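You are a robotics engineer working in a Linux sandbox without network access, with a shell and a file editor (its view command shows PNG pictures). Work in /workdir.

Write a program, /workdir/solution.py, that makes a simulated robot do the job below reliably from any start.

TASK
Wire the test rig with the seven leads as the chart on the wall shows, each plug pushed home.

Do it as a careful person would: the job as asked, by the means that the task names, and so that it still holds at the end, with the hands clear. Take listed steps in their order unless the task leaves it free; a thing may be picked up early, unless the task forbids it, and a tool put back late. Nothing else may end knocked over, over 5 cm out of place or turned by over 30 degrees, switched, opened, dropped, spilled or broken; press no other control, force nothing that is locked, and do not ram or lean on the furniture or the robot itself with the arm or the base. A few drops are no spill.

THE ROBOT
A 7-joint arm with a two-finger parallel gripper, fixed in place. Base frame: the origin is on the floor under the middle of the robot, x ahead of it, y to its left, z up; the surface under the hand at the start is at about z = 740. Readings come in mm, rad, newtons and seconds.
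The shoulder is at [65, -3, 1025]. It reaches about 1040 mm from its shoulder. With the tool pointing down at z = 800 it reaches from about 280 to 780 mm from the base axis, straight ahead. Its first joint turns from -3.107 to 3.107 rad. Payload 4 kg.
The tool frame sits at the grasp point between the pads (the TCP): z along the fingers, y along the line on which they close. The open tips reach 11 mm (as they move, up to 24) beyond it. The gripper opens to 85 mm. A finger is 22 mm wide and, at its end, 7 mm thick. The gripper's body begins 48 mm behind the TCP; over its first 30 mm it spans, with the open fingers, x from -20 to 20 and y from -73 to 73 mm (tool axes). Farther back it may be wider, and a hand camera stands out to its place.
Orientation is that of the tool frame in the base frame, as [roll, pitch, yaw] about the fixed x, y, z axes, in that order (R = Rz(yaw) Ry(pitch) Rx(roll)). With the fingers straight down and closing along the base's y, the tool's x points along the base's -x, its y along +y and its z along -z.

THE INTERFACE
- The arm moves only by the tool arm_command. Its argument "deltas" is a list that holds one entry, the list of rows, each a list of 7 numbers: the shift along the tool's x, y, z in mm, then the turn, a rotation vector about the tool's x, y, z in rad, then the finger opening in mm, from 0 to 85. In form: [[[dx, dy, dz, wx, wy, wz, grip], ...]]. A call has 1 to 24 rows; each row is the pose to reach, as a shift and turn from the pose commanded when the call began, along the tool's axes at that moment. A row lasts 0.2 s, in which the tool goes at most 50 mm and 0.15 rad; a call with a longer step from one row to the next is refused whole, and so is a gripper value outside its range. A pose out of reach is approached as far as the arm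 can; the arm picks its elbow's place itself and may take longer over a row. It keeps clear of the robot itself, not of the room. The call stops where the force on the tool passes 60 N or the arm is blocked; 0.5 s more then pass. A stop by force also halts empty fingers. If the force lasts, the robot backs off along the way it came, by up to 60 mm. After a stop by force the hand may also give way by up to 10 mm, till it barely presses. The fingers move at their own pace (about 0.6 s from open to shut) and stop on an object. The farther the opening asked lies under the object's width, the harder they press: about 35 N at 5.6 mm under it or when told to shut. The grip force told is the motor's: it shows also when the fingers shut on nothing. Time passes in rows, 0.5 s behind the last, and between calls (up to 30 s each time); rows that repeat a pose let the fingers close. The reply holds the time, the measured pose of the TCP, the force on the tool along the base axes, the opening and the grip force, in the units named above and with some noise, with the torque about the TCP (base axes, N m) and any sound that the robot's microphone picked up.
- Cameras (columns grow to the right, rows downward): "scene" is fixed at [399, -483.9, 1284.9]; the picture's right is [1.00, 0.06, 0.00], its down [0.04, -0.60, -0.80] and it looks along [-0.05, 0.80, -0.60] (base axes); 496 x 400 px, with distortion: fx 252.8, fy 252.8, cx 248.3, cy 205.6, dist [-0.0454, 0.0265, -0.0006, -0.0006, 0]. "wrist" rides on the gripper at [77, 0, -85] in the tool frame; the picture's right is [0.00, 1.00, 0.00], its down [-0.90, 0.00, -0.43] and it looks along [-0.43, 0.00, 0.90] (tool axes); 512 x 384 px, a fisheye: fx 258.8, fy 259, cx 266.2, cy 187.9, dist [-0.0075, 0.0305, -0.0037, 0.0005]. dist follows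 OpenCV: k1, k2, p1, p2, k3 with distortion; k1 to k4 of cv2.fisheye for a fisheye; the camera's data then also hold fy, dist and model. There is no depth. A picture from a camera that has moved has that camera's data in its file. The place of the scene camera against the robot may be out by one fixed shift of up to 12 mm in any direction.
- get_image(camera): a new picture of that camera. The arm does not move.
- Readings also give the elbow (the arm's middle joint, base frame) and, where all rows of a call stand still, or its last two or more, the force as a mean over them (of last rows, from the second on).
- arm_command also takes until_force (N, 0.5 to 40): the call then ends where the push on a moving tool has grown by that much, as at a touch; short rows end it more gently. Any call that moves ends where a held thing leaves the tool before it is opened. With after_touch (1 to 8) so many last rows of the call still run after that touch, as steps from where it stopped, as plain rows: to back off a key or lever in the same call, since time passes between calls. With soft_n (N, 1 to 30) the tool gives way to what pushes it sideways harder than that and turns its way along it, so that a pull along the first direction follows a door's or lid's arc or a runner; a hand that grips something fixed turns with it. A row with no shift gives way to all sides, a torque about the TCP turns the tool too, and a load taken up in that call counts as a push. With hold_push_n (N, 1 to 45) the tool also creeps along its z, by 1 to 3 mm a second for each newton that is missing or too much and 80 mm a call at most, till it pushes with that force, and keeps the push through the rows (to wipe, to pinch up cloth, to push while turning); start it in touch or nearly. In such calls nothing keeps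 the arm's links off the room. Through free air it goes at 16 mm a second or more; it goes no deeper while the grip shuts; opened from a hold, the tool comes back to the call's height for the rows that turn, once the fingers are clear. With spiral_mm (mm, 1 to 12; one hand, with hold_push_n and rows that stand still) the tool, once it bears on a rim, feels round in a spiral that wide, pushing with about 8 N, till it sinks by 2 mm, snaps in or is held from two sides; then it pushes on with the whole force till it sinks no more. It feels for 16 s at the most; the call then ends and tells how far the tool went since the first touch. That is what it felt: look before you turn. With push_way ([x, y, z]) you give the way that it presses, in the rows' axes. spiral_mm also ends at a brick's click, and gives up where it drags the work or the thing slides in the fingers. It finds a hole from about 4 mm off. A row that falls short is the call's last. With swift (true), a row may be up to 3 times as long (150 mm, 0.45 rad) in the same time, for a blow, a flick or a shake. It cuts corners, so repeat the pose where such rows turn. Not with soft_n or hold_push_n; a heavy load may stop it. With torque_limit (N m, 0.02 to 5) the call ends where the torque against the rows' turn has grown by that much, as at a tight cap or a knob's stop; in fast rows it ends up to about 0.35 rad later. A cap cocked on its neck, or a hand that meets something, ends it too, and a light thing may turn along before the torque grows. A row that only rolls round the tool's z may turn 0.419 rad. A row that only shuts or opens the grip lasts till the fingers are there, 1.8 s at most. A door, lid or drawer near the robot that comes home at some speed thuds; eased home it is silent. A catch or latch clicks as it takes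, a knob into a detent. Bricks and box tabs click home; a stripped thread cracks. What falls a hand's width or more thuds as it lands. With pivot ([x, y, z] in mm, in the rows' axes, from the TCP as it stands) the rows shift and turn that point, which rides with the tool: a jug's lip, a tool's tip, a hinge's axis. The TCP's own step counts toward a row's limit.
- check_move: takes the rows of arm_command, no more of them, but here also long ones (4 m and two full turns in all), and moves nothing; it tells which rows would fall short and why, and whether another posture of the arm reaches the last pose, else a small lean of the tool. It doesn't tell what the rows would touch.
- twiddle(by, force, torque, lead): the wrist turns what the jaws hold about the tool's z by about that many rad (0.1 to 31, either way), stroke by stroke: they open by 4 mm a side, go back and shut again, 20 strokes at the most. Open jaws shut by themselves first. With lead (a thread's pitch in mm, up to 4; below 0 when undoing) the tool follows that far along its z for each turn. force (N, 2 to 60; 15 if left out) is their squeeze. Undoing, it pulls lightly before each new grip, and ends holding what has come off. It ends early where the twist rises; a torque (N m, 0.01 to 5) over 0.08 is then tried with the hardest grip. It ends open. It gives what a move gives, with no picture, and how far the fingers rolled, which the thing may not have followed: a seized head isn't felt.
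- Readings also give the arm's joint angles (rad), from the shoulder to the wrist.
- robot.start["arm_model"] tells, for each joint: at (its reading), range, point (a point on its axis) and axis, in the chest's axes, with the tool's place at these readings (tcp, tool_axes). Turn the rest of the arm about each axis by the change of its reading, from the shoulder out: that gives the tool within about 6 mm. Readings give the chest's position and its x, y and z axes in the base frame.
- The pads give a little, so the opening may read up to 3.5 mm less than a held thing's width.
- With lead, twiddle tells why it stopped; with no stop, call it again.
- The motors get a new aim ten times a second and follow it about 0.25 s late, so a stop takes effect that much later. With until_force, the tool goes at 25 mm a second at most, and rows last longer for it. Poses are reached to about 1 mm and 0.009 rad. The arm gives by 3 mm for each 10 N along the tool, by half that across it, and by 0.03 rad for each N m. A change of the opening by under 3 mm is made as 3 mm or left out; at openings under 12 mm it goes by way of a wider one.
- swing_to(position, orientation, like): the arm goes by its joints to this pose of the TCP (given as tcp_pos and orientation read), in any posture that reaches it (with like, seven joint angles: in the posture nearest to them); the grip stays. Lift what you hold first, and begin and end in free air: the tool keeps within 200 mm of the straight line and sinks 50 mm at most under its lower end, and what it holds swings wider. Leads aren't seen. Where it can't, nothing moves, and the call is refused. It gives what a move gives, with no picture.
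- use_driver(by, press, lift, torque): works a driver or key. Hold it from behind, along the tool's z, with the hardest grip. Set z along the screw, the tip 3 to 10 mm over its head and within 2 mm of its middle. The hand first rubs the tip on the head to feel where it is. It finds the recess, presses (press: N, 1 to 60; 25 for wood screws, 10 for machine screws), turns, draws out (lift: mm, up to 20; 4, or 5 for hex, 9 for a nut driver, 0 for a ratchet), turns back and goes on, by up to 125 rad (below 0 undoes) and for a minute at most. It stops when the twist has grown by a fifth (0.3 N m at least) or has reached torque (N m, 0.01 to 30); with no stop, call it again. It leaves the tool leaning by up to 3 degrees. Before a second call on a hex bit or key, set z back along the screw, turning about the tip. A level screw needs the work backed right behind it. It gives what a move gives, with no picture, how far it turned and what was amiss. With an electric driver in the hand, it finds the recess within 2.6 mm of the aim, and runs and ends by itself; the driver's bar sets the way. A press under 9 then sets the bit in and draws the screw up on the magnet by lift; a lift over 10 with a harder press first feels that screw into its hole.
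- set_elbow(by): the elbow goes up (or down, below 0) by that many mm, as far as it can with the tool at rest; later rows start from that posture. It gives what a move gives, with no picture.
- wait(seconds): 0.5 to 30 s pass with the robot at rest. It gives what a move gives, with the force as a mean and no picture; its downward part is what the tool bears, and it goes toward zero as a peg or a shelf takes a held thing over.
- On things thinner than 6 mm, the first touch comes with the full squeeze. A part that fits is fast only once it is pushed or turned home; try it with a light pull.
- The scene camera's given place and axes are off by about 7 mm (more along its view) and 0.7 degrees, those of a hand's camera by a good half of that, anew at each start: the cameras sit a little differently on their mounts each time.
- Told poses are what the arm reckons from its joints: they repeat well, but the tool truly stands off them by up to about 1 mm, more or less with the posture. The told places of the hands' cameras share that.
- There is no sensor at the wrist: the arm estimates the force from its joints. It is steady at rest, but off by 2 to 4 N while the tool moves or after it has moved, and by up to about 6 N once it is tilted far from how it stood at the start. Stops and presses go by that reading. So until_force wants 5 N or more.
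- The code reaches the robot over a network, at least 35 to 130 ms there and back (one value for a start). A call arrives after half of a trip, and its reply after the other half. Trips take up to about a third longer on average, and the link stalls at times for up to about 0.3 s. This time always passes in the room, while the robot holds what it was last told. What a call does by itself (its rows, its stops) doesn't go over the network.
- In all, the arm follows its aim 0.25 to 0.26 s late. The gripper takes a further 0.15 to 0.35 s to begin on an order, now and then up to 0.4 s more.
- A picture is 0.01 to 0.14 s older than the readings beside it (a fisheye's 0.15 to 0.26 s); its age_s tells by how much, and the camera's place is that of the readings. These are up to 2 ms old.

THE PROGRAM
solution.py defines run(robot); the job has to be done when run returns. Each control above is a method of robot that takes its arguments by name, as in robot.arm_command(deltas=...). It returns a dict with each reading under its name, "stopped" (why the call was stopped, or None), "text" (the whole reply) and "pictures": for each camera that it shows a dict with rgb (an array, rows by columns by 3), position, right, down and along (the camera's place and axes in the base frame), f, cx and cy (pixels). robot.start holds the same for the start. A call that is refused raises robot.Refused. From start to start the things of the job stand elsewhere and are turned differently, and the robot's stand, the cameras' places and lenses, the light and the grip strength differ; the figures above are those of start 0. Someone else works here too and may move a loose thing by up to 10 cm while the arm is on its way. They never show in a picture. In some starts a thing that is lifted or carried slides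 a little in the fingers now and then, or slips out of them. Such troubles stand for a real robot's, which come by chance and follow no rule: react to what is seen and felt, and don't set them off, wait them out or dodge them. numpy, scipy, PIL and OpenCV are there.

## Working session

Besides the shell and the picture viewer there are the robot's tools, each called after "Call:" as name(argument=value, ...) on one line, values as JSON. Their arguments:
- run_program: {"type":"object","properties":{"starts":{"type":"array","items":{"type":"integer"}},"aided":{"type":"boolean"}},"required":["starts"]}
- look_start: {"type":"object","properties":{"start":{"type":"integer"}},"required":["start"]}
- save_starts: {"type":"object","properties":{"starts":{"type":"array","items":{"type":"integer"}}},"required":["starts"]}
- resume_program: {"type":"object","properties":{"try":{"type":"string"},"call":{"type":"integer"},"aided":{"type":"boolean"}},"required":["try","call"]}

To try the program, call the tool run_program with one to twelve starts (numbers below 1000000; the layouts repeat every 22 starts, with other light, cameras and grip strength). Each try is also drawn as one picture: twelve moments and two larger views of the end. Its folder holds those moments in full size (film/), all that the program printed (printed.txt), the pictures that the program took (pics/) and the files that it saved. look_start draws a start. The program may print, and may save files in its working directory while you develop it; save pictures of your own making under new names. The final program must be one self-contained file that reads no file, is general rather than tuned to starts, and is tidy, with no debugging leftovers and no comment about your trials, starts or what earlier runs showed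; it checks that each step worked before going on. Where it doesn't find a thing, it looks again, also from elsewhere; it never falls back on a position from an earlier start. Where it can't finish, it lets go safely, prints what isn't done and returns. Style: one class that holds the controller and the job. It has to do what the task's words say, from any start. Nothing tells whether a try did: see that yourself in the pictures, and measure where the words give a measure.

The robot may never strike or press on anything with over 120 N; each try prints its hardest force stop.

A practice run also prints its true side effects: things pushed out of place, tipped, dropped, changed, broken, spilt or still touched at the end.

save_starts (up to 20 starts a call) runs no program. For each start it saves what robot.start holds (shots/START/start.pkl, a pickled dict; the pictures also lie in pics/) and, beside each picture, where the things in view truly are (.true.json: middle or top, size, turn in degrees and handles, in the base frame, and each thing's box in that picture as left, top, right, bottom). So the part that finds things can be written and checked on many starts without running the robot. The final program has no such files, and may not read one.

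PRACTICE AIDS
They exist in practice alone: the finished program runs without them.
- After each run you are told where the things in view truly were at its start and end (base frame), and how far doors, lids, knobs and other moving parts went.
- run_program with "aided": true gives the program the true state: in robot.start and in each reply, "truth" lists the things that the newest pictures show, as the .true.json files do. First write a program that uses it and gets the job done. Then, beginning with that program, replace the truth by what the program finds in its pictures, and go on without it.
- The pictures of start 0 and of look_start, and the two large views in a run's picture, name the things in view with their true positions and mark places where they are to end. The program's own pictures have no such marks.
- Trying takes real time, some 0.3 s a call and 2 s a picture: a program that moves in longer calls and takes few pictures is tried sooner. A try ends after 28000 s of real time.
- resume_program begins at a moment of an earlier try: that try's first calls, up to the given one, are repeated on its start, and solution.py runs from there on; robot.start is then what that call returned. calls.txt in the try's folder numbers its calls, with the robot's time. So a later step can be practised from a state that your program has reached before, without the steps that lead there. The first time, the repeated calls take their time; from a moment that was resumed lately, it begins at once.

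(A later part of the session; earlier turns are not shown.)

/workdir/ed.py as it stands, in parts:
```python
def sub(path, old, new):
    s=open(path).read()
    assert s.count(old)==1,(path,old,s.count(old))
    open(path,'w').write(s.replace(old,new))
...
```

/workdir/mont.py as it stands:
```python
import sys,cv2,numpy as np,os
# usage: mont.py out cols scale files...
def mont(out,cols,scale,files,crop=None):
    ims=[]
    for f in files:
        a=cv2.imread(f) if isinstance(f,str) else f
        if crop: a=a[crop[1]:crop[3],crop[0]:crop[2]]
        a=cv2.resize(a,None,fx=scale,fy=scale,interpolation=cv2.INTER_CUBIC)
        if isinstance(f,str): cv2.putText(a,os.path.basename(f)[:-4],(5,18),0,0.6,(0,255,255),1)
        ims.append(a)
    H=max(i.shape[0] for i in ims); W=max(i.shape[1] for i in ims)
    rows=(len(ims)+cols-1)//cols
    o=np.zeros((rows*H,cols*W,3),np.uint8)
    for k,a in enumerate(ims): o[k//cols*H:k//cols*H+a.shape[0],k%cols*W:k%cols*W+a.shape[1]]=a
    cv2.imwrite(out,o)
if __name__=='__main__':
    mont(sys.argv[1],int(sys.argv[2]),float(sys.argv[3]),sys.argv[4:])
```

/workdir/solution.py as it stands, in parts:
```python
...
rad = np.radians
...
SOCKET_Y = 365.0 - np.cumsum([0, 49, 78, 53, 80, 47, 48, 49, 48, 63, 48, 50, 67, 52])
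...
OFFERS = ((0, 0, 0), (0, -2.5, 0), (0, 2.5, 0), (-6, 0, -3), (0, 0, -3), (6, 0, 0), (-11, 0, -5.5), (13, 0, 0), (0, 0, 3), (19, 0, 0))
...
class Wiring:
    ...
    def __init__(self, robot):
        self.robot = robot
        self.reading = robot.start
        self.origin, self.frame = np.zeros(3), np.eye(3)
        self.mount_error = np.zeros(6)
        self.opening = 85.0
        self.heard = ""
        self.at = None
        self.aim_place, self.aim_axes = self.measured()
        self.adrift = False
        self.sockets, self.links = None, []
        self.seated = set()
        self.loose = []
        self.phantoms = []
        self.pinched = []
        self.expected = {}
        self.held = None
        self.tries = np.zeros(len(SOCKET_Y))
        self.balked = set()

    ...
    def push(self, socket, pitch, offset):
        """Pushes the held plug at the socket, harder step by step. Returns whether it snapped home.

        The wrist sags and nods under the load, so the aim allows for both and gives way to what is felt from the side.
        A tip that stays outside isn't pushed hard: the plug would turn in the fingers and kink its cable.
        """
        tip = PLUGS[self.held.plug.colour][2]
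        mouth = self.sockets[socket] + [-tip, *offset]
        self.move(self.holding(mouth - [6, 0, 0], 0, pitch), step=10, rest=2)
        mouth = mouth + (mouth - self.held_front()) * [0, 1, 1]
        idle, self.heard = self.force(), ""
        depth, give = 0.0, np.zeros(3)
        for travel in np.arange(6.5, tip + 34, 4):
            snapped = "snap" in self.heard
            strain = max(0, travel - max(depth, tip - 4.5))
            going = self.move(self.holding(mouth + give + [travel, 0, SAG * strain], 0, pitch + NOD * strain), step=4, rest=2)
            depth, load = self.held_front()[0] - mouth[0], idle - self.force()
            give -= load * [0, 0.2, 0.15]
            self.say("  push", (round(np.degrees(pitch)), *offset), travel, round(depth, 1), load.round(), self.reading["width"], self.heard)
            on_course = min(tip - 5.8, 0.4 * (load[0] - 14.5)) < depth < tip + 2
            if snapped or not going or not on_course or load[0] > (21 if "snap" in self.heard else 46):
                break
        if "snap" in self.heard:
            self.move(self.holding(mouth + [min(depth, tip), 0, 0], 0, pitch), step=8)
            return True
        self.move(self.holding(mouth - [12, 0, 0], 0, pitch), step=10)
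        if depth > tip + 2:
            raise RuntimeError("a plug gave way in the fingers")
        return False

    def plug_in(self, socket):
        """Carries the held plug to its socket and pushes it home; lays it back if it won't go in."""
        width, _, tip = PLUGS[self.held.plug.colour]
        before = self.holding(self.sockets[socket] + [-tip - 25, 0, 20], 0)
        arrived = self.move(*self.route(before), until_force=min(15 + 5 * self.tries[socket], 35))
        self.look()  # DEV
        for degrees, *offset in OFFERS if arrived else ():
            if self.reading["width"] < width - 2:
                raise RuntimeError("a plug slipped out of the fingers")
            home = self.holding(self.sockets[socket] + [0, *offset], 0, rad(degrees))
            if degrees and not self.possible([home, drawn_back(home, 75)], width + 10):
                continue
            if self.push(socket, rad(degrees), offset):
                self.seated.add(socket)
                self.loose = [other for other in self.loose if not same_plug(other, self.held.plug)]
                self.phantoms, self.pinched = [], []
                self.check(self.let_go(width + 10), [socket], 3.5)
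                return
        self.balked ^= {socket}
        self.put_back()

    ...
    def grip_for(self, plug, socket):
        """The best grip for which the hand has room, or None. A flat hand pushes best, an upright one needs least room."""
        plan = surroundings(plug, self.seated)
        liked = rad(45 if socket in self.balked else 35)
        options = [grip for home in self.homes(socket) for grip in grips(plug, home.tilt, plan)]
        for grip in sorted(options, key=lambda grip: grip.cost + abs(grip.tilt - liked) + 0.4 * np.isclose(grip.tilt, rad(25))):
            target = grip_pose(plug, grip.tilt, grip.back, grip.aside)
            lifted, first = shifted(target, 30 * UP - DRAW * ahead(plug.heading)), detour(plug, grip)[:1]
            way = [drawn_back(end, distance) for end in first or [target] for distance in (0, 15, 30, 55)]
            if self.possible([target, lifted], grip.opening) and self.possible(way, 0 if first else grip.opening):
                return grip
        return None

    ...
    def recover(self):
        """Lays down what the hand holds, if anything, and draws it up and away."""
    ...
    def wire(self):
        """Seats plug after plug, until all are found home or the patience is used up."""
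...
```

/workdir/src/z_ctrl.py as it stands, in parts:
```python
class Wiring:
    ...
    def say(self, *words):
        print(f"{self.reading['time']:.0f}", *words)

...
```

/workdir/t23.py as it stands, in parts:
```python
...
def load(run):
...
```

```bash
cd /workdir && sed -n 255,315p src/z_ctrl.py; cat a1.txt; cat src/a_base.py
```

```text
        views, surplus = self.survey(colours)
        if surplus and not self.inspect():
            return self.next_end()
        leads = [lead for colour in colours for lead in self.leads(views, colour)]
        if not leads:
            self.tries[begun] += 2
            self.phantoms = []
            guess = self.hidden_plug(views, colours[0])
            if guess:
                self.tug(guess)
            raise RuntimeError(f"a {colours[0]} plug was not found")
        rank = [(max(self.tries[socket] // 6 for _, socket in lead), len(lead)) for lead in leads]
        leads = [lead for lead, own in zip(leads, rank) if own == min(rank)]
        lead = leads[lead_order(leads, [hanging_route(lead[0][1], self.partner(lead[0][1])) for lead in leads])[0]]
        finished = [hanging_route(*link) for link in self.links if set(link) <= self.seated]
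        if len(lead) == 2 and trouble(*lead[::-1], finished) + self.tries[lead[1][1]] / 4 < trouble(*lead, finished) + self.tries[lead[0][1]] / 4:
            return lead[1]
        return lead[0]

    # ------------------------------------------------------------ handling a plug

    def holding(self, front, heading, pitch=0.0):
        """The hand's pose that brings the middle of the held plug's front to this place, its nose raised by `pitch`."""
        tilt = self.held.tilt + pitch
        return pose(front - hand_axes(heading, tilt) @ self.held.front, heading, tilt)

    def held_front(self):
        place, axes = self.measured()
        return place + axes @ self.held.front

    def find_again(self, plug, view):
        """The plug as this view shows it, or None."""
        near = [other for other in find_plugs(view, [plug.colour], plug.spot - 25, plug.spot + 25)
                if np.linalg.norm(other.spot - plug.spot) < 15 and abs(wrap(other.heading - plug.heading)) < 0.5]
        return refine(max(near, key=lambda other: other.score - np.linalg.norm(other.spot - plug.spot) / 25)) if near else None

    def reach_down(self, target, opening, by_way_of=()):
        """Comes in along the fingers, by feel; through the poses on the way, if any, they stay shut.

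        Returns whether the hand got there.
        """
        self.travel(drawn_back([*by_way_of, target][0], 55), 0 if by_way_of else opening, step=20)
        if by_way_of:
            if not self.move(*by_way_of, until_force=10):
                return False
            self.move(self.at, opening=opening, rest=3)
        self.move(target, until_force=8)
        return self.measured()[0][2] < target.place[2] + 2.5

    def pinch(self):
        """Shuts the fingers and returns the width of what they hold."""
        self.move(self.at, opening=0, rest=3)
        return self.reading["width"]

    def slip_away(self, target):
        """Moves the empty hand by feel. A cable that clings to the fingers is given slack, so that it slides off them."""
        start = self.at
        for limit, side in ((8, 1), (8, -1), (12, 1), (12, -1), (20, 0), (35, 0)):
            if self.move(target, until_force=limit) or not self.reading["stopped"]:
                return
            self.look()  # DEV
w.held = SimpleNamespace(plug=SimpleNamespace(colour="black", spot=np.array([-101.5, -338.9]), heading=rad(16)), tilt=rad(35), front=np.array([11.2, 0, 34.7]))
w.plug_in(13)
w.wire()
"""Wires the test rig with its seven leads, as the chart on the wall shows.

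Lengths are in mm and angles in rad. Once the rig is found, everything is reckoned in the rig
frame: x points into the front panels (they are the plane x = 0), y to the left, z up from the floor.
"""
from contextlib import suppress
from functools import lru_cache
from itertools import combinations, permutations
from types import SimpleNamespace

import cv2
import numpy as np
from scipy import ndimage
from scipy.optimize import least_squares
from scipy.spatial.transform import Rotation

rad = np.radians
UP = np.array([0.0, 0.0, 1.0])

# The rig: its sockets from left to right, each in the middle of a coloured plate.
TABLE_Z = 740.0
SOCKET_Z = 780.0
PLATE = np.array([32.0, 23.0])
PLATE_CORNERS = np.array([[0, y, z] for y in (-0.5, 0.5) for z in (-0.5, 0.5)])
SOCKET_NAMES = ("hub DC IN", "hub NET", "supply OUT 1", "supply OUT 2", "console NET", "console DC IN",
                "console USB", "console VIDEO", "console AUDIO", "analyser USB", "analyser IN",
                "analyser OUT", "monitor AUDIO", "monitor VIDEO")
SOCKET_COLOURS = ("red", "yellow", "red", "red", "yellow", "red", "blue", "black", "green", "blue",
                  "black", "black", "green", "black")
SOCKET_Y = 365.0 - np.cumsum([0, 49, 78, 53, 80, 47, 48, 49, 48, 63, 48, 50, 67, 52])
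# Devices as (left side, right side, top).
DEVICES = ((392, 288, 807), (274, 149, 843), (132, -114, 808), (-125, -271, 828), (-285, -401, 905))
WALL_X = 200.0
TABLE_X, TABLE_Y = (-328.0, 0.0), (-408.0, 412.0)

# The leads: width and height of a plug's body, and the length of its metal tip.
PLUGS = {"red": (13.0, 13.0, 9.0), "yellow": (16.0, 14.0, 12.0), "blue": (18.0, 12.0, 8.5),
         "green": (12.0, 12.0, 14.0), "black": (21.0, 12.0, 8.5)}
COLOURS = list(PLUGS)
BODY = 30.0
CABLE = 368.0
STRIDE = 6.0
# From this score on, a sighting of a plug is trusted.
SURE = 1.05
# A gripped plug is drawn this far back before it is lifted, so that no cable stays on its nose.
DRAW = 26.0
# With the TCP this high, the fingers are beyond the reach of a lead that is plugged in.
FREE_Z = 985.0
# Ways to offer a plug that may sit askew in the fingers: nose up (degrees), to the left, up.
OFFERS = ((0, 0, 0), (0, -2.5, 0), (0, 2.5, 0), (-6, 0, -3), (0, 0, -3), (6, 0, 0), (-11, 0, -5.5), (13, 0, 0), (0, 0, 3), (19, 0, 0))

# The hand, in tool axes.
CAMERA = np.array([77.0, 0.0, -85.0])
FINGER_END = 24.0
FINGER_HALF = 11.0
WRIST_BEHIND = 309.5
SAG, NOD = 0.35, 0.0025
SHOULDER = np.array([60.0, 0.0, 1025.0])
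UPPER_ARM, FOREARM = 420.0, 315.0


# ---------------------------------------------------------------- geometry and the camera

def ahead(heading):
    return np.array([np.cos(heading), np.sin(heading), 0.0])


def turned(heading):
    return np.column_stack([ahead(heading), ahead(heading + np.pi / 2), UP])


def wrap(angle):
    return (angle + np.pi) % (2 * np.pi) - np.pi


def ramp(value, low, high):
    return np.clip((value - low) / (high - low), 0.0, 1.0)


def hand_axes(heading, tilt):
    """Tool axes with the fingers `tilt` off the vertical towards `heading`, the camera in front."""
    x = np.cos(tilt) * ahead(heading) + np.sin(tilt) * UP
    z = np.sin(tilt) * ahead(heading) - np.cos(tilt) * UP
    return np.column_stack([x, np.cross(z, x), z])


def box(xs, ys, zs):
    return np.array([[x, y, z] for x in xs for y in ys for z in zs], float)


def gripper_parts(opening):
    """The palm, and the pad, carrier and two links of each finger, as convex parts in tool axes."""
    y = opening / 2
    end = FINGER_END - 57 + np.sqrt(57 ** 2 - (y - 5) ** 2)
    crank = 0.58 - np.arcsin((y - 5) / 57)
    knuckle_y, knuckle_z = 31 + 32 * np.cos(crank), -85 + 32 * np.sin(crank)
    finger = [box((-11, 11), (y, y + 7.5), (end, end - 38)),
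              np.vstack([box((-8, 8), (y, y + 12.5), (end - 10, end - 38)), box((-8, 8), (y + 15,), (end - 38,))]),
              np.vstack([box((-19, 19), (y + 1, y + 14), (end - 46,)), box((-19, 19), (7, 19), (-85,)),
                         box((-8, 8), (y + 25,), (end - 48,))]),
              np.vstack([box((-14, 14), (y + 18, y + 31), (end - 50,)),
                         box((-14, 14), (knuckle_y + 7,), (knuckle_z + 4, knuckle_z - 7)), box((-14, 14), (25,), (-85,))])]
    palm = np.vstack([box((-20, 20), (-30, 30), (-55,)), box((-33, 33), (-33, 33), (-90,))])
    return [palm] + [part * [1, side, 1] for part in finger for side in (1, -1)]


def pose(place, heading, tilt):
    return SimpleNamespace(place=np.array(place, float), heading=heading, tilt=tilt)


def between(start, end, step):
    """Poses along the straight way from one pose to another, at most a step apart, without the first."""
    shift, turn, nod = end.place - start.place, end.heading - start.heading, end.tilt - start.tilt
    count = int(max(1, np.ceil(np.linalg.norm(shift) / step), np.ceil(np.hypot(turn, nod) / 0.12)))
    return [pose(start.place + share * shift, start.heading + share * turn, start.tilt + share * nod)
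            for share in np.arange(1, count + 1) / count]


def shifted(start, shift):
    return pose(start.place + shift, start.heading, start.tilt)


def drawn_back(start, distance):
    """The pose that lies this far back along the fingers."""
    return shifted(start, -distance * hand_axes(start.heading, start.tilt)[:, 2])


@lru_cache(maxsize=None)
def hand_points(opening):
    """Points all over the hand, in tool axes, and the margin that each needs (some for the cameras)."""
    housings = [np.vstack([box((96,), (-22, 22), (-76,)), box((58,), (-22, 22), (-94,)), box((107,), (-22, 22), (-99, -117))]),
                box((-58, 78), (-48, 48), (-150, -190)), box((-58,), (-22, 22), (-75, -125))]
    points = [np.unique(np.vstack([(part[:, None] * share + part * (1 - share)).reshape(-1, 3)
                                   for part in parts for share in (0.25, 0.5)]).round(1), axis=0)
              for parts in (gripper_parts(opening), housings)]
    return np.vstack(points), np.repeat([0.0, 10.0], [len(part) for part in points])


def seated_box(socket):
    """The lowest and the highest corner of the plug in a socket, with its boot."""
    width, height, _ = PLUGS[SOCKET_COLOURS[socket]]
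    return [0, SOCKET_Y[socket], SOCKET_Z] + np.array([[-BODY - 8, -width / 2, -height / 2], [0, width / 2, height / 2]])


def clearance(target, opening, seated=()):
    """How far the hand stays from the devices, the wall and the plugs in these sockets (up to 30)."""
    points, margins = hand_points(round(opening))
    points = target.place + points @ hand_axes(target.heading, target.tilt).T
    obstacles = [((0, right, 0), (WALL_X, left, top)) for left, right, top in DEVICES]
    obstacles += [((WALL_X, -2000, 0), (2000, 2000, 2000)), *map(seated_box, seated)]
    near = points[:, 0] > -75
    return min((np.linalg.norm(points[near] - np.clip(points[near], *corners), axis=1) - margins[near]).min(initial=30.0)
               for corners in obstacles)


def posture(place, axes):
    """Joint angles that bring the tool to a pose in the base frame with the elbow up."""
    wrist = place - WRIST_BEHIND * axes[:, 2] - SHOULDER
    reach = np.linalg.norm(wrist)
    turn = np.arctan2(wrist[1], wrist[0])
    lean = np.arccos(wrist[2] / reach) - np.arccos(np.clip((UPPER_ARM ** 2 + reach ** 2 - FOREARM ** 2) / (2 * UPPER_ARM * reach), -1, 1))
    bend = np.arccos(np.clip((reach ** 2 - UPPER_ARM ** 2 - FOREARM ** 2) / (2 * UPPER_ARM * FOREARM), -1, 1))
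    roll, pitch, spin = (Rotation.from_euler("ZY", [turn, lean + bend]).inv() * Rotation.from_matrix(axes * [-1, -1, 1])).as_euler("ZYZ")
    return np.array([turn, lean, 0.0, bend, -roll, pitch, -spin])


def camera_pose(place, heading, tilt):
    """The pose of the hand that brings its camera to `place`."""
    return pose(np.array(place, float) - hand_axes(heading, tilt) @ CAMERA, heading, tilt)


def mount(view, error):
    """Sets a view's camera from its told place and the mounting error (shift, turn; camera axes)."""
    view.place = view.told_place + view.told_axes @ error[:3]
    view.axes = view.told_axes @ Rotation.from_rotvec(error[3:]).as_matrix()


def project(view, points):
    """Pixels at which the fisheye camera sees the points."""
    x, y, z = np.moveaxis((points - view.place) @ view.axes, -1, 0)
    off = np.hypot(x, y) + 1e-9
    angle = np.arctan2(off, z)
    scale = angle * np.polyval([*view.dist[::-1], 1.0], angle * angle) / off
    return np.stack([x * scale, y * scale], -1) * view.focal + view.centre


def sample(view, image, points):
    """The values of an image of this view at a grid of points in the room."""
    pixels = project(view, points).astype(np.float32)
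    return cv2.remap(image, pixels[..., 0], pixels[..., 1], cv2.INTER_LINEAR)


def in_sight(view, points):
    """Which points of a grid lie in the picture and aren't hidden by the hand."""
    return sample(view, view.clear, points) > 0.5


def outline(view, parts):
    """A mask of the pixels covered by these convex parts, each given by its corners."""
    mask = np.zeros(view.rgb.shape[:2], np.uint8)
    for corners in parts:
        cv2.fillConvexPoly(mask, cv2.convexHull(np.round(project(view, corners)).astype(np.int32)), 1)
    return mask


def unhidden(view, seated):
    """A mask of the pixels inside the lens's circle that show neither the fingers nor a seated plug."""
    plugs = [box(*seated_box(socket).T) for socket in seated]
    hidden = outline(view, [view.tcp + part @ view.tool.T for part in gripper_parts(view.opening)]
                     + [corners for corners in plugs if ((corners - view.place) @ view.axes[:, 2] > 20).all()])
    rows, columns = np.indices(hidden.shape)
    hidden[np.hypot(columns - view.centre[0], rows - view.centre[1]) > 268] = 1
    hidden[[0, -1]] = hidden[:, [0, -1]] = 1
    return 1 - cv2.dilate(hidden, np.ones((5, 5), np.uint8)).astype(np.float32)


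def grid(origin, first, second, first_steps, second_steps):
    """Points origin + a * first + b * second, with a along the rows and b along the columns."""
    return origin + np.multiply.outer(first_steps, first)[:, None] + np.multiply.outer(second_steps, second)


def steps(low, high, step):
    return np.arange(low, high + step / 2, step)


def chroma(rgb, blur=0.7):
    """Per pixel: log red/green, log green/blue and log brightness."""
    red, green, blue = np.moveaxis(np.log(cv2.GaussianBlur(rgb.astype(np.float32), (0, 0), blur) + 8), -1, 0)
    return np.stack([red - green, green - blue, (red + green + blue) / 3], -1)


def tint(rgb, colour):
    """Per pixel: how strongly it tends towards a lead's colour."""
    a, b, light = np.moveaxis(chroma(rgb, 1.0), -1, 0)
    return {"red": a, "yellow": b + a / 2, "blue": -a - b, "green": b / 2 - a, "black": -light - 0.8 * (a + b)}[colour]
```

```bash
cd /workdir && cat runs/021_start116/say.txt | head -20; grep -n "socket 13" -A45 runs/020_start116/say.txt | head -120; ls runs/021_start116 runs/021_start116/pics; cat t49.py
```

```text
609   push (0, 0, 0) 6.5 -0.4 [ 9. -1.  0.] 20.7 
610   push (0, 0, 0) 10.5 -0.1 [12. -1. -1.] 20.7 
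611   push (0, 0, 0) 14.5 0.0 [18. -5. -1.] 20.7 
616   push (0, -2.5, 0) 6.5 -0.3 [ 8. -3. -0.] 20.7 
617   push (0, -2.5, 0) 10.5 -0.2 [13. -5. -1.] 20.7 
618   push (0, -2.5, 0) 14.5 -0.0 [18. -4. -1.] 20.7 
623   push (0, 2.5, 0) 6.5 0.2 [10. -1. -2.] 20.7 
624   push (0, 2.5, 0) 10.5 0.3 [14. -1. -3.] 20.7 
626   push (0, 2.5, 0) 14.5 0.4 [20. -4. -0.] 20.7 
630   push (0, 0, -3) 6.5 0.0 [11. -2.  0.] 20.7 
631   push (0, 0, -3) 10.5 0.0 [17. -3. -0.] 20.7 
637   push (6, 0, 0) 6.5 0.9 [ 8. -2. -3.] 20.7 
638   push (6, 0, 0) 10.5 0.9 [12. -4. -3.] 20.7 
640   push (6, 0, 0) 14.5 1.1 [16. -5. -1.] 20.7 
641   push (6, 0, 0) 18.5 1.9 [22. -3.  0.] 20.7 
646   push (13, 0, 0) 6.5 3.0 [ 5.  0. -0.] 20.7 
647   push (13, 0, 0) 10.5 3.1 [11. -3.  0.] 20.7 
649   push (13, 0, 0) 14.5 3.1 [16. -5.  0.] 20.7 
650   push (13, 0, 0) 18.5 3.4 [22. -4.  1.] 20.7 
652   push (13, 0, 0) 22.5 4.0 [26. -4.  2.] 21.2 
131:587 == socket 13 black tilt 20
132-589 plug [-101.5 -338.9] 16 [0.61, 6.0, 0.0, 35.0, 0.0, -0.08]
133-596 gripped 21.2 36.1 [11.2  0.  34.7]
134-608   push (0, 0, 0) 6.5 -0.3 [10. -0. -1.] 20.7 
135-609   push (0, 0, 0) 10.5 -0.2 [15. -4. -1.] 20.7 
136-610   push (0, 0, 0) 14.5 -0.0 [18. -2. -0.] 20.7 
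137-612   push (0, 0, 0) 18.5 -0.1 [25. -4.  0.] 20.7 
138-616   push (0, -2.5, 0) 6.5 0.1 [ 7. -1. -2.] 20.7 
139-617   push (0, -2.5, 0) 10.5 0.1 [11. -2. -3.] 20.7 
140-619   push (0, -2.5, 0) 14.5 0.1 [21. -4. -3.] 20.7 
141-620   push (0, -2.5, 0) 18.5 0.5 [24. -4. -2.] 20.7 
142-625   push (0, 2.5, 0) 6.5 0.4 [ 9. -3. -3.] 20.7 
143-626   push (0, 2.5, 0) 10.5 0.5 [15. -4. -2.] 20.7 
144-628   push (0, 2.5, 0) 14.5 0.5 [19. -5. -2.] 20.7 
145-629   push (0, 2.5, 0) 18.5 0.8 [22. -5. -3.] 20.7 
146-634   push (6, 0, 0) 6.5 1.3 [10. -3. -2.] 20.7 
147-635   push (6, 0, 0) 10.5 1.3 [15. -3. -1.] 20.7 
148-636   push (6, 0, 0) 14.5 1.5 [19. -3. -1.] 20.7 
149-638   push (6, 0, 0) 18.5 2.0 [24. -4. -1.] 20.7 
150-639   push (6, 0, 0) 22.5 2.4 [28. -5. -0.] 20.7 
151-641   push (6, 0, 0) 26.5 2.9 [33. -5.  1.] 20.7 
152-642   push (6, 0, 0) 30.5 4.3 [37. -5.  3.] 21.2 
153-643   push (6, 0, 0) 34.5 7.9 [37. -5.  6.] 21.2 
154-645   push (6, 0, 0) 38.5 11.5 [37. -3.  7.] 21.2 
155-650   push (13, 0, 0) 6.5 5.7 [ 1.  1. -0.] 21.2 
156-651   push (13, 0, 0) 10.5 9.8 [-1.  1.  1.] 20.7 
157-653   push (13, 0, 0) 14.5 13.4 [ 2.  1. -2.] 20.7 
158-654   push (13, 0, 0) 18.5 13.3 [ 8. -1. -3.] 20.7 
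159-656   push (13, 0, 0) 22.5 13.2 [16. -3.  0.] 20.7 
160-657   push (13, 0, 0) 26.5 13.3 [20. -3.  2.] 20.7 
161-658   push (13, 0, 0) 30.5 13.4 [26. -5. -1.] 20.7 
162-660   push (13, 0, 0) 34.5 14.1 [30. -5.  2.] 20.7 
163-661   push (13, 0, 0) 38.5 15.2 [34. -7.  1.] 21.2 
164-666   push (0, 0, -3) 6.5 6.1 [ 2. -1.  1.] 21.2 
165-668   push (0, 0, -3) 10.5 10.0 [ 1. -0. -0.] 21.2 
166-669   push (0, 0, -3) 14.5 11.4 [ 5. -2. -0.] 21.2 
167-670   push (0, 0, -3) 18.5 11.5 [11. -4. -0.] 21.2 
168-671   push (0, 0, -3) 22.5 11.5 [14. -3. -0.] 21.2 
169-673   push (0, 0, -3) 26.5 11.6 [20. -4. -2.] 20.7 
170-674   push (0, 0, -3) 30.5 11.9 [25. -6. -1.] 21.2 
171-675   push (0, 0, -3) 34.5 13.4 [28. -5.  0.] 21.2 
172-677   push (0, 0, -3) 38.5 14.5 [29. -4.  2.] 21.2 
173-682   push (0, 0, 3) 6.5 5.8 [-1.  1. -0.] 21.2 
174-683   push (0, 0, 3) 10.5 10.3 [ 0. -0.  0.] 21.2 
175-684   push (0, 0, 3) 14.5 14.1 [-1.  0. -0.] 21.2 
176-686   push (0, 0, 3) 18.5 14.2 [ 5. -1. -1.] 21.2 
--
188:725 == socket 13 black tilt 20
189-727 plug [-126.4 -338.1] 36 [0.79, 6.0, 0.0, 35.0, 0.0, -0.08]
190-734 gripped 22.3 36.0 [ 7.   0.  36.9]
191-746   push (0, 0, 0) 6.5 0.9 [ 7. -1.  1.] 12.0 
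192-747   push (0, 0, 0) 10.5 1.0 [14. -1.  1.] 12.0 
193-748   push (0, 0, 0) 14.5 1.1 [20. -3.  1.] 12.0 
194-750   push (0, 0, 0) 18.5 1.2 [26. -4.  0.] 12.0 
195-Setback: a plug slipped out of the fingers
196-776 out 9 0.0
197-776 out 10 0.2
198-778 out 7 -0.6
199-780 out 4 0.5
200-780 out 5 -0.1
201-780 out 6 0.4
202-781 out 2 -0.4
203-781 out 3 -0.0
204-783 out 0 0.4
205-783 out 1 0.6
206-806 survey 7 gre(-166,-213,11,1.4) gre(-191,-175,29,1.3) bla(-39,-276,-2,1.5) bla(-137,-404,-36,0.9)
207-806 pairs green [1]
208-806 pairs black [21]
209:806 == socket 13 black tilt 20
210-811 plug [-138.3 -403.4] -28 [0.79, 6.0, 0.0, 35.0, 0.0, -0.08]
211-818 gripped 22.3 36.1 [ 6.7  0.  36.6]
212-Setback: a plug slipped out of the fingers
213-837 halted [-174. -384.  772.] stopped in row 2: the force on the tool changed by as much as was asked; the commanded pose now lies on the row's line, as far along as the tool got []
214-853 out 9 -0.3
215-853 out 10 0.0
216-855 out 7 -0.7
217-856 out 4 0.5
218-856 out 5 0.0
219-856 out 6 0.2
220-858 out 2 -0.1
221-858 out 3 0.2
222-860 out 0 0.6
223-860 out 1 1.1
224-868 survey 1 gre(-169,-194,23,1.4) gre(-190,-175,29,1.3) bla(-31,-294,-18,1.4) bla(-160,-398,-50,1.1)
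225-868 pairs green [3]
226-868 pairs black [7]
227:868 == socket 13 black tilt 20
228-871 plug [-159.3 -396.3] -38 [0.79, 6.0, 0.0, 35.0, 0.0, -0.08]
229-878 gripped 22.3 36.1 [ 7.   0.  36.7]
230-892   push (0, 0, 0) 6.5 0.9 [ 8. -0. -1.] 12.0 
231-893   push (0, 0, 0) 10.5 1.0 [16. -4. -1.] 12.0 
232-894   push (0, 0, 0) 14.5 1.2 [21. -2.  1.] 12.0 
233-896   push (0, 0, 0) 18.5 1.9 [27. -3.  1.] 12.0 
234-Setback: a plug slipped out of the fingers
235-923 out 9 0.0
236-923 out 10 0.4
237-925 out 7 -0.5
238-927 out 4 0.6
239-927 out 5 0.1
240-927 out 6 0.5
241-929 out 2 -0.0
242-929 out 3 0.1
243-930 out 0 0.9
244-930 out 1 1.0
245-935 survey 1 gre(-173,-182,32,1.2) gre(-190,-176,29,1.2) bla(-25,-306,-24,1.4) bla(-181,-393,-62,1.3)
246-935 pairs green [2]
247-935 pairs black [5]
248:935 == socket 13 black tilt 20
249-939 plug [-180.8 -387.7] -48 [0.79, 6.0, 0.0, 35.0, 0.0, -0.08]
250-946 gripped 22.3 35.6 [ 6.6 -0.  36.1]
251-Setback: a plug slipped out of the fingers
252-984 out 9 0.1
253-984 out 10 0.5
254-985 out 7 -0.6
255-987 out 4 0.4
256-987 out 5 -0.1
257-987 out 6 0.1
258-989 out 2 -0.1
259-989 out 3 0.1
260-991 out 0 0.5
runs/021_start116:
calls.txt
film
film.png
log.pkl
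pics
printed.txt
say.txt
solution.py

runs/021_start116/pics:
332_wrist.json
332_wrist.png
334_wrist.json
334_wrist.png
from off import *
from mont import mont
import re
ims=[]
for run,t0 in [('020_start116',587),('020_start116',126),('020_start114',821),('020_start117',363),('020_start121',310),('020_start121',717),('020_start120',634)]:
    run='runs/'+run; V=sviews(run); L=[l for l in open(run+'/say.txt').read().split('\n') if l[:1].isdigit() and int(l.split()[0])>=t0]
    for i,l in enumerate(L):
        if '== socket' in l: sock=int(l.split()[3])
        if ' gripped' in l:
            front=np.array(re.search(r'\[(.*)\]',l)[1].split(),float)
            j=i+1
            while '  push' not in L[j]: j+=1
            v=[v for v in V if v.t<int(L[j].split()[0])][-1]; w,h,tip=PLUGS[SOCKET_COLOURS[sock]]
            c=v.tcp+v.tool@front
            im=sample(v,v.rgb,grid(c+h/2*UP,-ahead(0),-ahead(np.pi/2),steps(-20,50,0.15),steps(-22,22,0.15)))[...,::-1]
            im=(255*(im/255.)**0.6).astype(np.uint8).copy()
            p=lambda x,y:(int((y+22)/0.15),int((x+20)/0.15))
            cv2.rectangle(im,p(0,-w/2),p(30,w/2),(0,255,255),1); cv2.putText(im,'%s t%d'%(run[-3:],v.t),(5,20),0,0.6,(0,255,255))
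            pl=sample(v,v.rgb,grid(v.sockets[sock],-UP,-ahead(np.pi/2),steps(-20,20,0.15),steps(-22,22,0.15)))[...,::-1]
            pl=(255*(pl/255.)**0.6).astype(np.uint8).copy(); cv2.rectangle(pl,p(-11.5,-16),p(11.5,16),(255,255,0),1); cv2.drawMarker(pl,p(0,0),(255,255,0),0,12)
            ims.append(np.vstack([pl,im])); break
mont('v/a.png',7,0.95,ims)
```

```bash
cd /workdir && cat t51.py; cat > t52.py <<'E'
import glob,re,sys,numpy as np
tips={"red":9,"yellow":12,"blue":8.5,"green":14,"black":8.5}
rows=[]
for f in sorted(glob.glob('runs/01[5-9]*/say.txt')+glob.glob('runs/020*/say.txt')):
    cur=None;col=None
    for l in open(f):
        m=re.search(r'== socket (\d+) (\w+)',l)
        if m: col=m[2]; sock=int(m[1])
        m=re.search(r'push \((.*?)\) (\S+) (\S+) \[(.*?)\] (\S+)(.*)',l)
        if m and col:
            off=m[1]; tr=float(m[2]); 
            if cur is None or tr<=cur['tr'][-1] or off!=cur['off']:
                cur=dict(f=f,t=l.split()[0],off=off,col=col,sock=sock,tr=[],d=[],L=[],snap=[]); rows.append(cur)
            cur['tr'].append(tr); cur['d'].append(float(m[3])); cur['L'].append(float(m[4].split()[0])); cur['snap'].append('snap' in m[6])
ok=[r for r in rows if any(r['snap'])]
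print(len(rows),len(ok))
out=[]
for r in ok:
    k=r['snap'].index(True)
    mar=[(d-min(tips[r['col']]-3.5,0.4*(L-14.5)),d,L) for d,L in zip(r['d'][:k],r['L'][:k])]
    if mar: out.append((min(mar),r))
out.sort(key=lambda o:o[0][0])
for m,r in out[:14]: print(np.round(m,1),r['f'][5:18],r['t'],r['col'],r['off'],list(zip(r['d'],r['L'])))
print()
for r in ok:
    if r['off']!='0, 0, 0': print(r['f'][5:18],r['t'],r['col'],r['sock'],r['off'],list(zip(r['d'],r['L'])))
print()
for r in rows:
    if not any(r['snap']) and r['off']=='0, 0, 0': print('miss',r['f'][5:18],r['t'],r['col'],r['sock'],list(zip(r['d'],r['L'])))
E
python3 t52.py
```

```text
# all pushes: sequences
import glob,re,sys,numpy as np
sys.path.insert(0,'/workdir')
from main import PLUGS,SOCKET_COLOURS
def pushes(pats):
    out=[]
    for run in sorted(sum([glob.glob('runs/'+p) for p in pats],[])):
        cur=None
        for l in open(run+'/say.txt'):
            if '== socket' in l: sock=int(l.split()[3])
            m=re.match(r'(\d+) plug \[(.*?)\] (-?\d+) \[(.*)\]',l)
            if m: tilt=round(np.degrees(float(m[4].split(',')[0]))); back=float(m[4].split(',')[1])
            m=re.match(r'(\d+)   push \((.*?)\) (\S+) (\S+) \[(.*?)\] (\S+)(.*)',l)
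            if m:
                tr=float(m[3])
                if cur is None or tr<=cur['s'][-1][0]:
                    cur=dict(run=run[5:],t=int(m[1]),sock=sock,col=SOCKET_COLOURS[sock],offer=m[2].replace(' ',''),tilt=tilt,back=back,s=[],ok=False); out.append(cur)
                cur['s'].append((tr,float(m[4]),*map(float,m[5].split()),'snap' in m[7])); cur['ok']|='snap' in m[7]
    return out
if __name__=='__main__':
    P=pushes(sys.argv[1:])
    for col in PLUGS:
        ok=[p for p in P if p['col']==col and p['ok']]
        pre=[[s for s in p['s'] if not s[5]] for p in ok]
        print(col,PLUGS[col][2],len(ok),'first depth',np.percentile([p['s'][0][1] for p in ok],[0,5,50,95]).round(1),'max load before snap',np.percentile([max([s[2] for s in q],default=0) for q in pre],[0,50,90,100]))
        for lo,hi in ((8,14),(14,18),(18,22),(22,26),(26,50)):
            d=[s[1] for q in pre for s in q if lo<=s[2]<hi]
            if d: print('   load',lo,hi,len(d),np.percentile(d,[0,5,25,50,100]).round(1))
    print('slow successes')
    for p in P:
        if p['ok'] and any(s[2]>=14 and s[1]<PLUGS[p['col']][2]-6 for s in p['s']): print(p['run'],p['t'],p['sock'],p['col'][:3],p['tilt'],p['offer'],' '.join('%.1f@%d'%s[1:3] for s in p['s']))
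    print('failures')
    for p in P:
        if not p['ok'] and not ('116' in p['run'] and p['t']>640) and not ('018_start36' in p['run']): print(p['run'],p['t'],p['sock'],p['col'][:3],p['tilt'],p['offer'],' '.join('%.1f@%d'%s[1:3] for s in p['s']),'side',p['s'][-1][3:5])
496 394
[-2.7 -1.3 18. ] 020_start114/ 663 blue 0, 0, 0 [(-1.4, 14.0), (-1.3, 18.0), (3.7, 18.0), (3.9, 22.0)]
[-0.8  3.8 26. ] 020_start112/ 537 blue 0, 0, 0 [(1.2, 10.0), (1.6, 14.0), (3.6, 15.0), (3.7, 20.0), (3.8, 26.0), (8.5, 24.0)]
[-0.5  4.5 27. ] 016_start23/s 536 blue 0, 0, 0 [(1.4, 8.0), (1.7, 12.0), (4.1, 15.0), (4.1, 20.0), (4.2, 25.0), (4.4, 26.0), (4.5, 27.0), (7.4, 27.0)]
[-0.2  4.  25. ] 020_start115/ 562 red 0, 0, 0 [(0.7, 12.0), (2.7, 16.0), (3.4, 21.0), (4.0, 25.0), (8.4, 23.0)]
[-0.1  4.5 26. ] 020_start110/ 884 black 0, 0, 0 [(1.7, 9.0), (2.2, 14.0), (3.5, 18.0), (4.4, 20.0), (4.5, 26.0), (8.5, 26.0)]
[-0.   3.8 24. ] 018_start45/s 623 blue 0, 0, 0 [(1.8, 8.0), (2.2, 14.0), (3.8, 18.0), (3.8, 24.0), (8.6, 22.0)]
[ 0.   2.2 20. ] 016_start19/s 385 blue 0, 0, 0 [(0.7, 12.0), (0.8, 16.0), (2.2, 20.0), (6.9, 18.0), (7.1, 24.0)]
[ 0.2  4.4 25. ] 018_start28/s 248 blue 0, 0, 0 [(2.0, 10.0), (3.1, 15.0), (4.4, 17.0), (4.4, 25.0), (8.6, 24.0)]
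[ 0.4  4.2 24. ] 016_start19/s 453 red 0, 0, 0 [(1.1, 12.0), (3.1, 14.0), (3.6, 19.0), (4.2, 24.0), (8.3, 22.0)]
[ 0.5  3.5 22. ] 016_start21/s 123 blue 0, 0, 0 [(1.0, 9.0), (2.2, 13.0), (3.4, 17.0), (3.5, 22.0), (8.0, 21.0)]
[ 0.5  2.7 20. ] 020_start113/ 775 blue 0, 0, 0 [(1.3, 10.0), (1.8, 16.0), (2.7, 20.0), (7.0, 20.0), (8.4, 22.0)]
[ 0.7  1.7 17. ] 016_start24/s 414 blue 0, 0, 0 [(1.0, 6.0), (1.6, 12.0), (1.7, 17.0), (5.7, 20.0), (8.0, 20.0), (8.2, 25.0)]
[ 0.7  3.7 22. ] 018_start37/s 114 blue 0, 0, 0 [(1.7, 9.0), (2.0, 14.0), (3.7, 16.0), (3.7, 22.0), (8.5, 20.0), (8.5, 27.0)]
[ 0.7  3.7 22. ] 020_start119/ 337 red 0, 0, 0 [(1.5, 9.0), (2.5, 13.0), (3.0, 17.0), (3.7, 22.0), (7.9, 19.0), (8.0, 25.0)]

016_start26/s 235 yellow 1 0, -3, 0 [(5.9, 8.0), (7.3, 11.0), (10.2, 14.0), (11.8, 15.0), (11.8, 22.0)]
018_start31/s 218 yellow 4 0, 2.5, 0 [(5.2, 8.0), (6.9, 11.0), (9.6, 16.0), (11.3, 17.0), (11.3, 24.0)]
018_start31/s 417 black 10 0, 2.5, 0 [(1.3, 9.0), (2.5, 13.0), (5.8, 14.0), (7.6, 16.0), (7.8, 23.0)]
018_start31/s 523 blue 6 0, 2.5, 0 [(0.8, 10.0), (1.9, 14.0), (2.7, 18.0), (7.3, 17.0), (7.3, 22.0)]
018_start31/s 663 green 8 0, 2.5, 0 [(7.1, 9.0), (7.9, 14.0), (11.9, 13.0), (12.4, 17.0)]
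018_start37/s 918 green 8 0, 2.5, 0 [(8.4, 7.0), (9.3, 10.0), (13.3, 10.0), (14.0, 15.0)]
020_start114/ 867 black 11 -6, 0, -3 [(1.8, 7.0), (2.9, 10.0), (3.3, 14.0), (4.4, 19.0), (8.9, 15.0), (8.9, 23.0)]
020_start117/ 410 blue 9 0, 2.5, 0 [(1.6, 7.0), (2.4, 11.0), (2.7, 16.0), (4.1, 19.0), (7.4, 21.0), (9.1, 24.0)]
020_start121/ 338 blue 6 0, -2.5, 0 [(1.1, 8.0), (2.3, 13.0), (3.5, 16.0), (3.5, 21.0), (8.1, 20.0), (8.3, 26.0)]
020_start121/ 745 green 8 0, -2.5, 0 [(5.9, 10.0), (6.7, 14.0), (7.7, 19.0), (11.9, 18.0), (12.0, 25.0)]

miss 016_start14/s 462 green 8 [(7.9, 8.0), (9.1, 12.0), (9.5, 16.0), (10.3, 20.0), (10.8, 26.0), (10.8, 27.0), (10.9, 28.0), (10.9, 28.0), (10.9, 28.0)]
miss 016_start26/s 181 yellow 1 [(-1.0, 18.0), (-1.0, 24.0)]
miss 018_start31/s 207 yellow 4 [(-1.5, 19.0), (-1.5, 23.0)]
miss 018_start31/s 404 black 10 [(-1.2, 13.0), (-1.1, 20.0), (-1.1, 25.0)]
miss 018_start31/s 509 blue 6 [(-1.6, 11.0), (-1.6, 18.0), (-1.6, 22.0)]
miss 018_start31/s 654 green 8 [(-1.6, 23.0)]
miss 018_start36/s 724 black 11 [(-0.6, 13.0), (-0.5, 19.0), (-0.6, 25.0)]
miss 018_start37/s 906 green 8 [(0.3, 18.0), (0.3, 23.0)]
miss 020_start114/ 840 black 11 [(-0.8, 12.0), (-0.7, 19.0), (-0.7, 25.0)]
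miss 020_start116/ 608 black 13 [(-0.3, 10.0), (-0.2, 15.0), (-0.0, 18.0), (-0.1, 25.0)]
miss 020_start116/ 746 black 13 [(0.9, 7.0), (1.0, 14.0), (1.1, 20.0), (1.2, 26.0)]
miss 020_start116/ 892 black 13 [(0.9, 8.0), (1.0, 16.0), (1.2, 21.0), (1.9, 27.0)]
miss 020_start116/ 1703 black 13 [(2.7, 5.0), (2.8, 11.0), (3.2, 19.0), (3.8, 23.0), (6.4, 24.0), (11.9, 23.0), (14.3, 22.0), (14.3, 29.0), (14.3, 32.0)]
miss 020_start116/ 1886 black 13 [(3.8, 4.0), (3.9, 8.0), (4.3, 16.0), (5.0, 18.0), (7.7, 22.0), (10.6, 23.0), (13.7, 25.0), (14.0, 31.0), (13.9, 34.0)]
miss 020_start116/ 2046 black 13 [(4.0, 4.0), (4.3, 12.0), (4.5, 17.0), (4.7, 21.0), (8.2, 23.0), (12.2, 21.0), (14.2, 25.0), (14.3, 32.0), (14.3, 36.0)]
miss 020_start116/ 2229 black 13 [(3.5, 7.0), (3.8, 13.0), (4.0, 18.0), (4.5, 23.0), (6.1, 27.0), (9.5, 26.0), (14.2, 25.0), (14.3, 31.0), (14.3, 34.0)]
miss 020_start116/ 2428 black 13 [(3.4, 5.0), (3.6, 8.0), (3.8, 14.0), (4.3, 19.0), (5.0, 22.0), (7.0, 25.0), (13.8, 21.0), (14.0, 24.0), (14.0, 30.0)]
miss 020_start116/ 4064 black 13 [(-1.3, 10.0), (1.3, 12.0), (1.3, 16.0), (1.4, 24.0)]
miss 020_start116/ 4136 black 13 [(-0.7, 11.0), (-0.5, 13.0), (-0.4, 17.0), (4.9, 17.0), (4.9, 24.0), (4.9, 30.0), (4.9, 35.0), (5.0, 40.0), (5.5, 43.0)]
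miss 020_start117/ 388 blue 9 [(0.9, 8.0), (1.9, 12.0), (3.5, 15.0), (4.4, 18.0), (4.5, 25.0), (4.6, 27.0), (4.7, 28.0), (4.8, 30.0), (5.1, 30.0)]
miss 020_start121/ 331 blue 6 [(-0.6, 11.0), (-0.6, 19.0), (-0.6, 23.0)]
miss 020_start121/ 740 green 8 [(-2.2, 23.0)]
```

```bash
cd /workdir && cat ed.py && cat build.py && python3 - <<'E'
from ed import *
sub(Z,"self.balked = set()","self.balks = np.zeros(len(SOCKET_Y), int)")
sub(Z,"        self.balked ^= {socket}\n","        self.balks[socket] += 1\n")
sub(Z,"liked = rad(45 if socket in self.balked else 35)","liked = rad(45 if self.balks[socket] % 2 else 35)")
sub(Z,"for degrees, *offset in OFFERS if arrived else ():","for degrees, *offset in OFFERS[:4 + 2 * self.balks[socket]] if arrived else ():")
sub(Z,"on_course = min(tip - 5.8, 0.4 * (load[0] - 14.5)) < depth < tip + 2","on_course = min(tip - 5.8, 0.4 * (load[0] - 14.5)) + 10 * abs(pitch) < depth < tip + 2")
sub(A,"# Ways to offer a plug that may sit askew in the fingers: nose up (degrees), to the left, up.","# Ways to offer a plug that may sit askew in the fingers: nose up (degrees), to the left, up.\n# The later ones are tried only when a new grip hasn't helped.")
E
cat > a1.txt <<'E'
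w.held = SimpleNamespace(plug=SimpleNamespace(colour="black", spot=np.array([-101.5, -338.9]), heading=rad(16)), tilt=rad(35), front=np.array([11.2, 0, 34.7]))
try:
    w.plug_in(13)
except RuntimeError as e:
    print("Setback", e); w.recover()
w.tries[13] += 1
w.wire()
E
python3 build.py resume runs/020_start116 286 act a1.txt; tail -30 solution.py
```

```text
def sub(path, old, new):
    s=open(path).read()
    assert s.count(old)==1,(path,old,s.count(old))
    open(path,'w').write(s.replace(old,new))
def span(path, first, last, new):
    s=open(path).read(); i=s.index(first); j=s.index(last,i+1) if last else len(s)
    open(path,'w').write(s[:i]+new+s[j:])
A,B,C,D,E,Z=['/workdir/src/'+n+'.py' for n in ('a_base','b_rig','c_chart','d_plugs','e_plan','z_ctrl')]
import glob,sys,re,pickle
code=''.join(open(f).read() for f in sorted(glob.glob('/workdir/src/[a-z]_*.py')))
open('/workdir/main.py','w').write(code)
REC='''

class _Rec:
    def __init__(s, r):
        s.r = r; s.start = r.start; s.Refused = r.Refused; s.log = [('start', {}, s.lean(r.start))]; s.w = None
    def lean(s, rep):
        rep = dict(rep)
        if rep.get('pictures'):
            rep['pictures'] = {c: {k: v for k, v in p.items() if k != 'rgb'} for c, p in rep['pictures'].items()}
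        w = getattr(s, '__dict__').get('w')
        if w is not None:
            rep['state'] = dict(origin=w.origin.tolist(), frame=w.frame.tolist(), mount_error=w.mount_error.tolist(),
                                sockets=None if w.sockets is None else w.sockets.tolist(), links=w.links, seated=sorted(w.seated), opening=float(w.opening))
        return rep
    def __getattr__(s, name):
        def call(**kw):
            try:
                rep = getattr(s.r, name)(**kw)
            except s.Refused as e:
                s.log.append((name, kw, str(e))); raise
            s.log.append((name, kw, s.lean(rep)))
            return rep
        return call


_STATE = %s
def run(robot):
    import pickle
    import sys
    rec = _Rec(robot)
    out, sys.stdout = sys.stdout, open('say.txt', 'w')
    try:
        w = rec.w = Wiring(rec)
        if _STATE:
            for k, v in _STATE.items():
                setattr(w, k, set(v) if k == 'seated' else v if k in ('links', 'opening') else np.array(v))
            w.resync()
            w.find_rig = w.find_links = lambda: None
        %s
    finally:
        pickle.dump(rec.log, open('log.pkl', 'wb'))
        sys.stdout.close(); sys.stdout = out
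        print(''.join([l[:100].rstrip() + chr(10) for l in open('say.txt') if not l[0].isdigit()][-4:]))
'''
state=None; act='w.work()'
if 'resume' in sys.argv:
    i=sys.argv.index('resume'); log=pickle.load(open(sys.argv[i+1]+'/log.pkl','rb')); state=log[int(sys.argv[i+2])][2]['state']
    print(state['seated'])
if 'act' in sys.argv:
    act=open(sys.argv[sys.argv.index('act')+1]).read().replace('\n','\n        ')
if 'final' in sys.argv:
    code=re.sub(r'    def say\(self, \*words\):\n.*\n\n','',code)
    code=re.sub(r'^ *self\.say\(.*\n','',code,flags=re.M)
    code=re.sub(r'^.*# DEV\n','',code,flags=re.M)
    open('/workdir/solution.py','w').write(code)
else:
    open('/workdir/solution.py','w').write(code+REC%(repr(state),act))
[0, 1, 2, 3, 4, 5, 6, 7, 9, 10]
            s.log.append((name, kw, s.lean(rep)))
            return rep
        return call


_STATE = {'origin': [564.6492133343701, 333.9136854210741, 0.0], 'frame': [[0.7072857927557501, -0.7069277242871933, 0.0], [0.7069277242871933, 0.7072857927557501, 0.0], [0.0, 0.0, 1.0]], 'mount_error': [-0.06667161440688545, -2.715368674521269, -8.725231728558207, 0.0036137401165511934, -0.002966583063187066, -0.0045935928432725166], 'sockets': [[0.5277761447632544, 365.3674244414058, 779.8730860220436], [-0.0674636975603521, 315.9323594183259, 779.8730860220436], [0.01895638169537431, 237.98912808996607, 779.8730860220436], [-0.06710654082800467, 184.98852518562927, 779.8730860220436], [-0.03217680672073698, 105.03224911297829, 779.8730860220436], [-0.1830292685137384, 57.930756407849195, 779.8730860220436], [0.07433138138351532, 10.032648609006749, 779.8730860220436], [-0.19195790183357678, -39.106209984573844, 779.8730860220436], [-0.11873313245646415, -87.19559812812983, 779.8730860220436], [-0.017989602872021733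, -150.04020885521155, 779.8730860220436], [0.029170576367189418, -198.008923186627, 779.8730860220436], [0.0425284054784038, -247.9928448559986, 779.8730860220436], [0.040753403012431674, -314.939979217161, 779.8730860220436], [0.11932991407435764, -366.8938095332398, 779.8730860220436]], 'links': [(0, 2), (1, 4), (3, 5), (6, 9), (7, 10), (8, 12), (11, 13)], 'seated': [0, 1, 2, 3, 4, 5, 6, 7, 9, 10], 'opening': 0.0}
def run(robot):
    import pickle
    import sys
    rec = _Rec(robot)
    out, sys.stdout = sys.stdout, open('say.txt', 'w')
    try:
        w = rec.w = Wiring(rec)
        if _STATE:
            for k, v in _STATE.items():
                setattr(w, k, set(v) if k == 'seated' else v if k in ('links', 'opening') else np.array(v))
            w.resync()
            w.find_rig = w.find_links = lambda: None
        w.held = SimpleNamespace(plug=SimpleNamespace(colour="black", spot=np.array([-101.5, -338.9]), heading=rad(16)), tilt=rad(35), front=np.array([11.2, 0, 34.7]))
        try:
            w.plug_in(13)
        except RuntimeError as e:
            print("Setback", e); w.recover()
        w.tries[13] += 1
        w.wire()
        
    finally:
        pickle.dump(rec.log, open('log.pkl', 'wb'))
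        sys.stdout.close(); sys.stdout = out
        print(''.join([l[:100].rstrip() + chr(10) for l in open('say.txt') if not l[0].isdigit()][-4:]))
```

Call:
resume_program(try="020_start116", call=286)

```text
start 116: the program ran to its end; ended at 855 s after 131 calls; force stops 0; side effects: none; picture: runs/022_start116/film.png
truly, at the start (base frame, mm): red power lead middle [184.0, 428.0, 743.0]; red power plug middle [230.0, 534.0, 746.0], turned -36.0 degrees; red power plug middle [269.0, 506.0, 746.0], turned -36.0 degrees; yellow network lead middle [285.0, 328.0, 744.0]; yellow network plug middle [296.0, 445.0, 747.0], turned -15.0 degrees; yellow network plug middle [341.0, 431.0, 747.0], turned -18.0 degrees; red power lead middle [331.0, 279.0, 743.0]; red power plug middle [399.0, 373.0, 746.0], turned -41.0 degrees; red power plug middle [428.0, 339.0, 746.0], turned -48.0 degrees; blue usb lead middle [398.0, 222.0, 743.0]; blue usb plug middle [491.0, 289.0, 746.0], turned -67.0 degrees; blue usb plug middle [511.0, 245.0, 746.0], turned -67.0 degrees; black video lead middle [498.0, 128.0, 743.0]; black video plug middle [572.0, 217.0, 746.0], turned -52.0 degrees; black video plug middle [602.0, 179.0, 746.0], turned -52.0 degrees; green audio lead middle [547.0, -41.0, 742.0]
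truly, at the end (base frame, mm): red power lead middle [263.0, 460.0, 761.0]; red power plug middle [295.0, 581.0, 780.0], turned -45.0 degrees; red power plug middle [385.0, 491.0, 780.0], turned -45.0 degrees; yellow network lead middle [335.0, 401.0, 766.0]; yellow network plug middle [331.0, 547.0, 780.0], turned -44.0 degrees; yellow network plug middle [480.0, 398.0, 780.0], turned -46.0 degrees; red power lead middle [391.0, 332.0, 760.0]; red power plug middle [423.0, 454.0, 779.0], turned -45.0 degrees; red power plug middle [512.0, 364.0, 780.0], turned -45.0 degrees; blue usb lead middle [528.0, 198.0, 762.0]; blue usb plug middle [546.0, 330.0, 780.0], turned -45.0 degrees; blue usb plug middle [659.0, 217.0, 780.0], turned -45.0 degrees; black video lead middle [562.0, 164.0, 762.0]; black video plug middle [581.0, 295.0, 780.0], turned -45.0 degrees; black video plug middle [693.0, 183.0, 780.0], turned -45.0 degrees; green audio lead middle [627.0, 112.0, 767.0]
```

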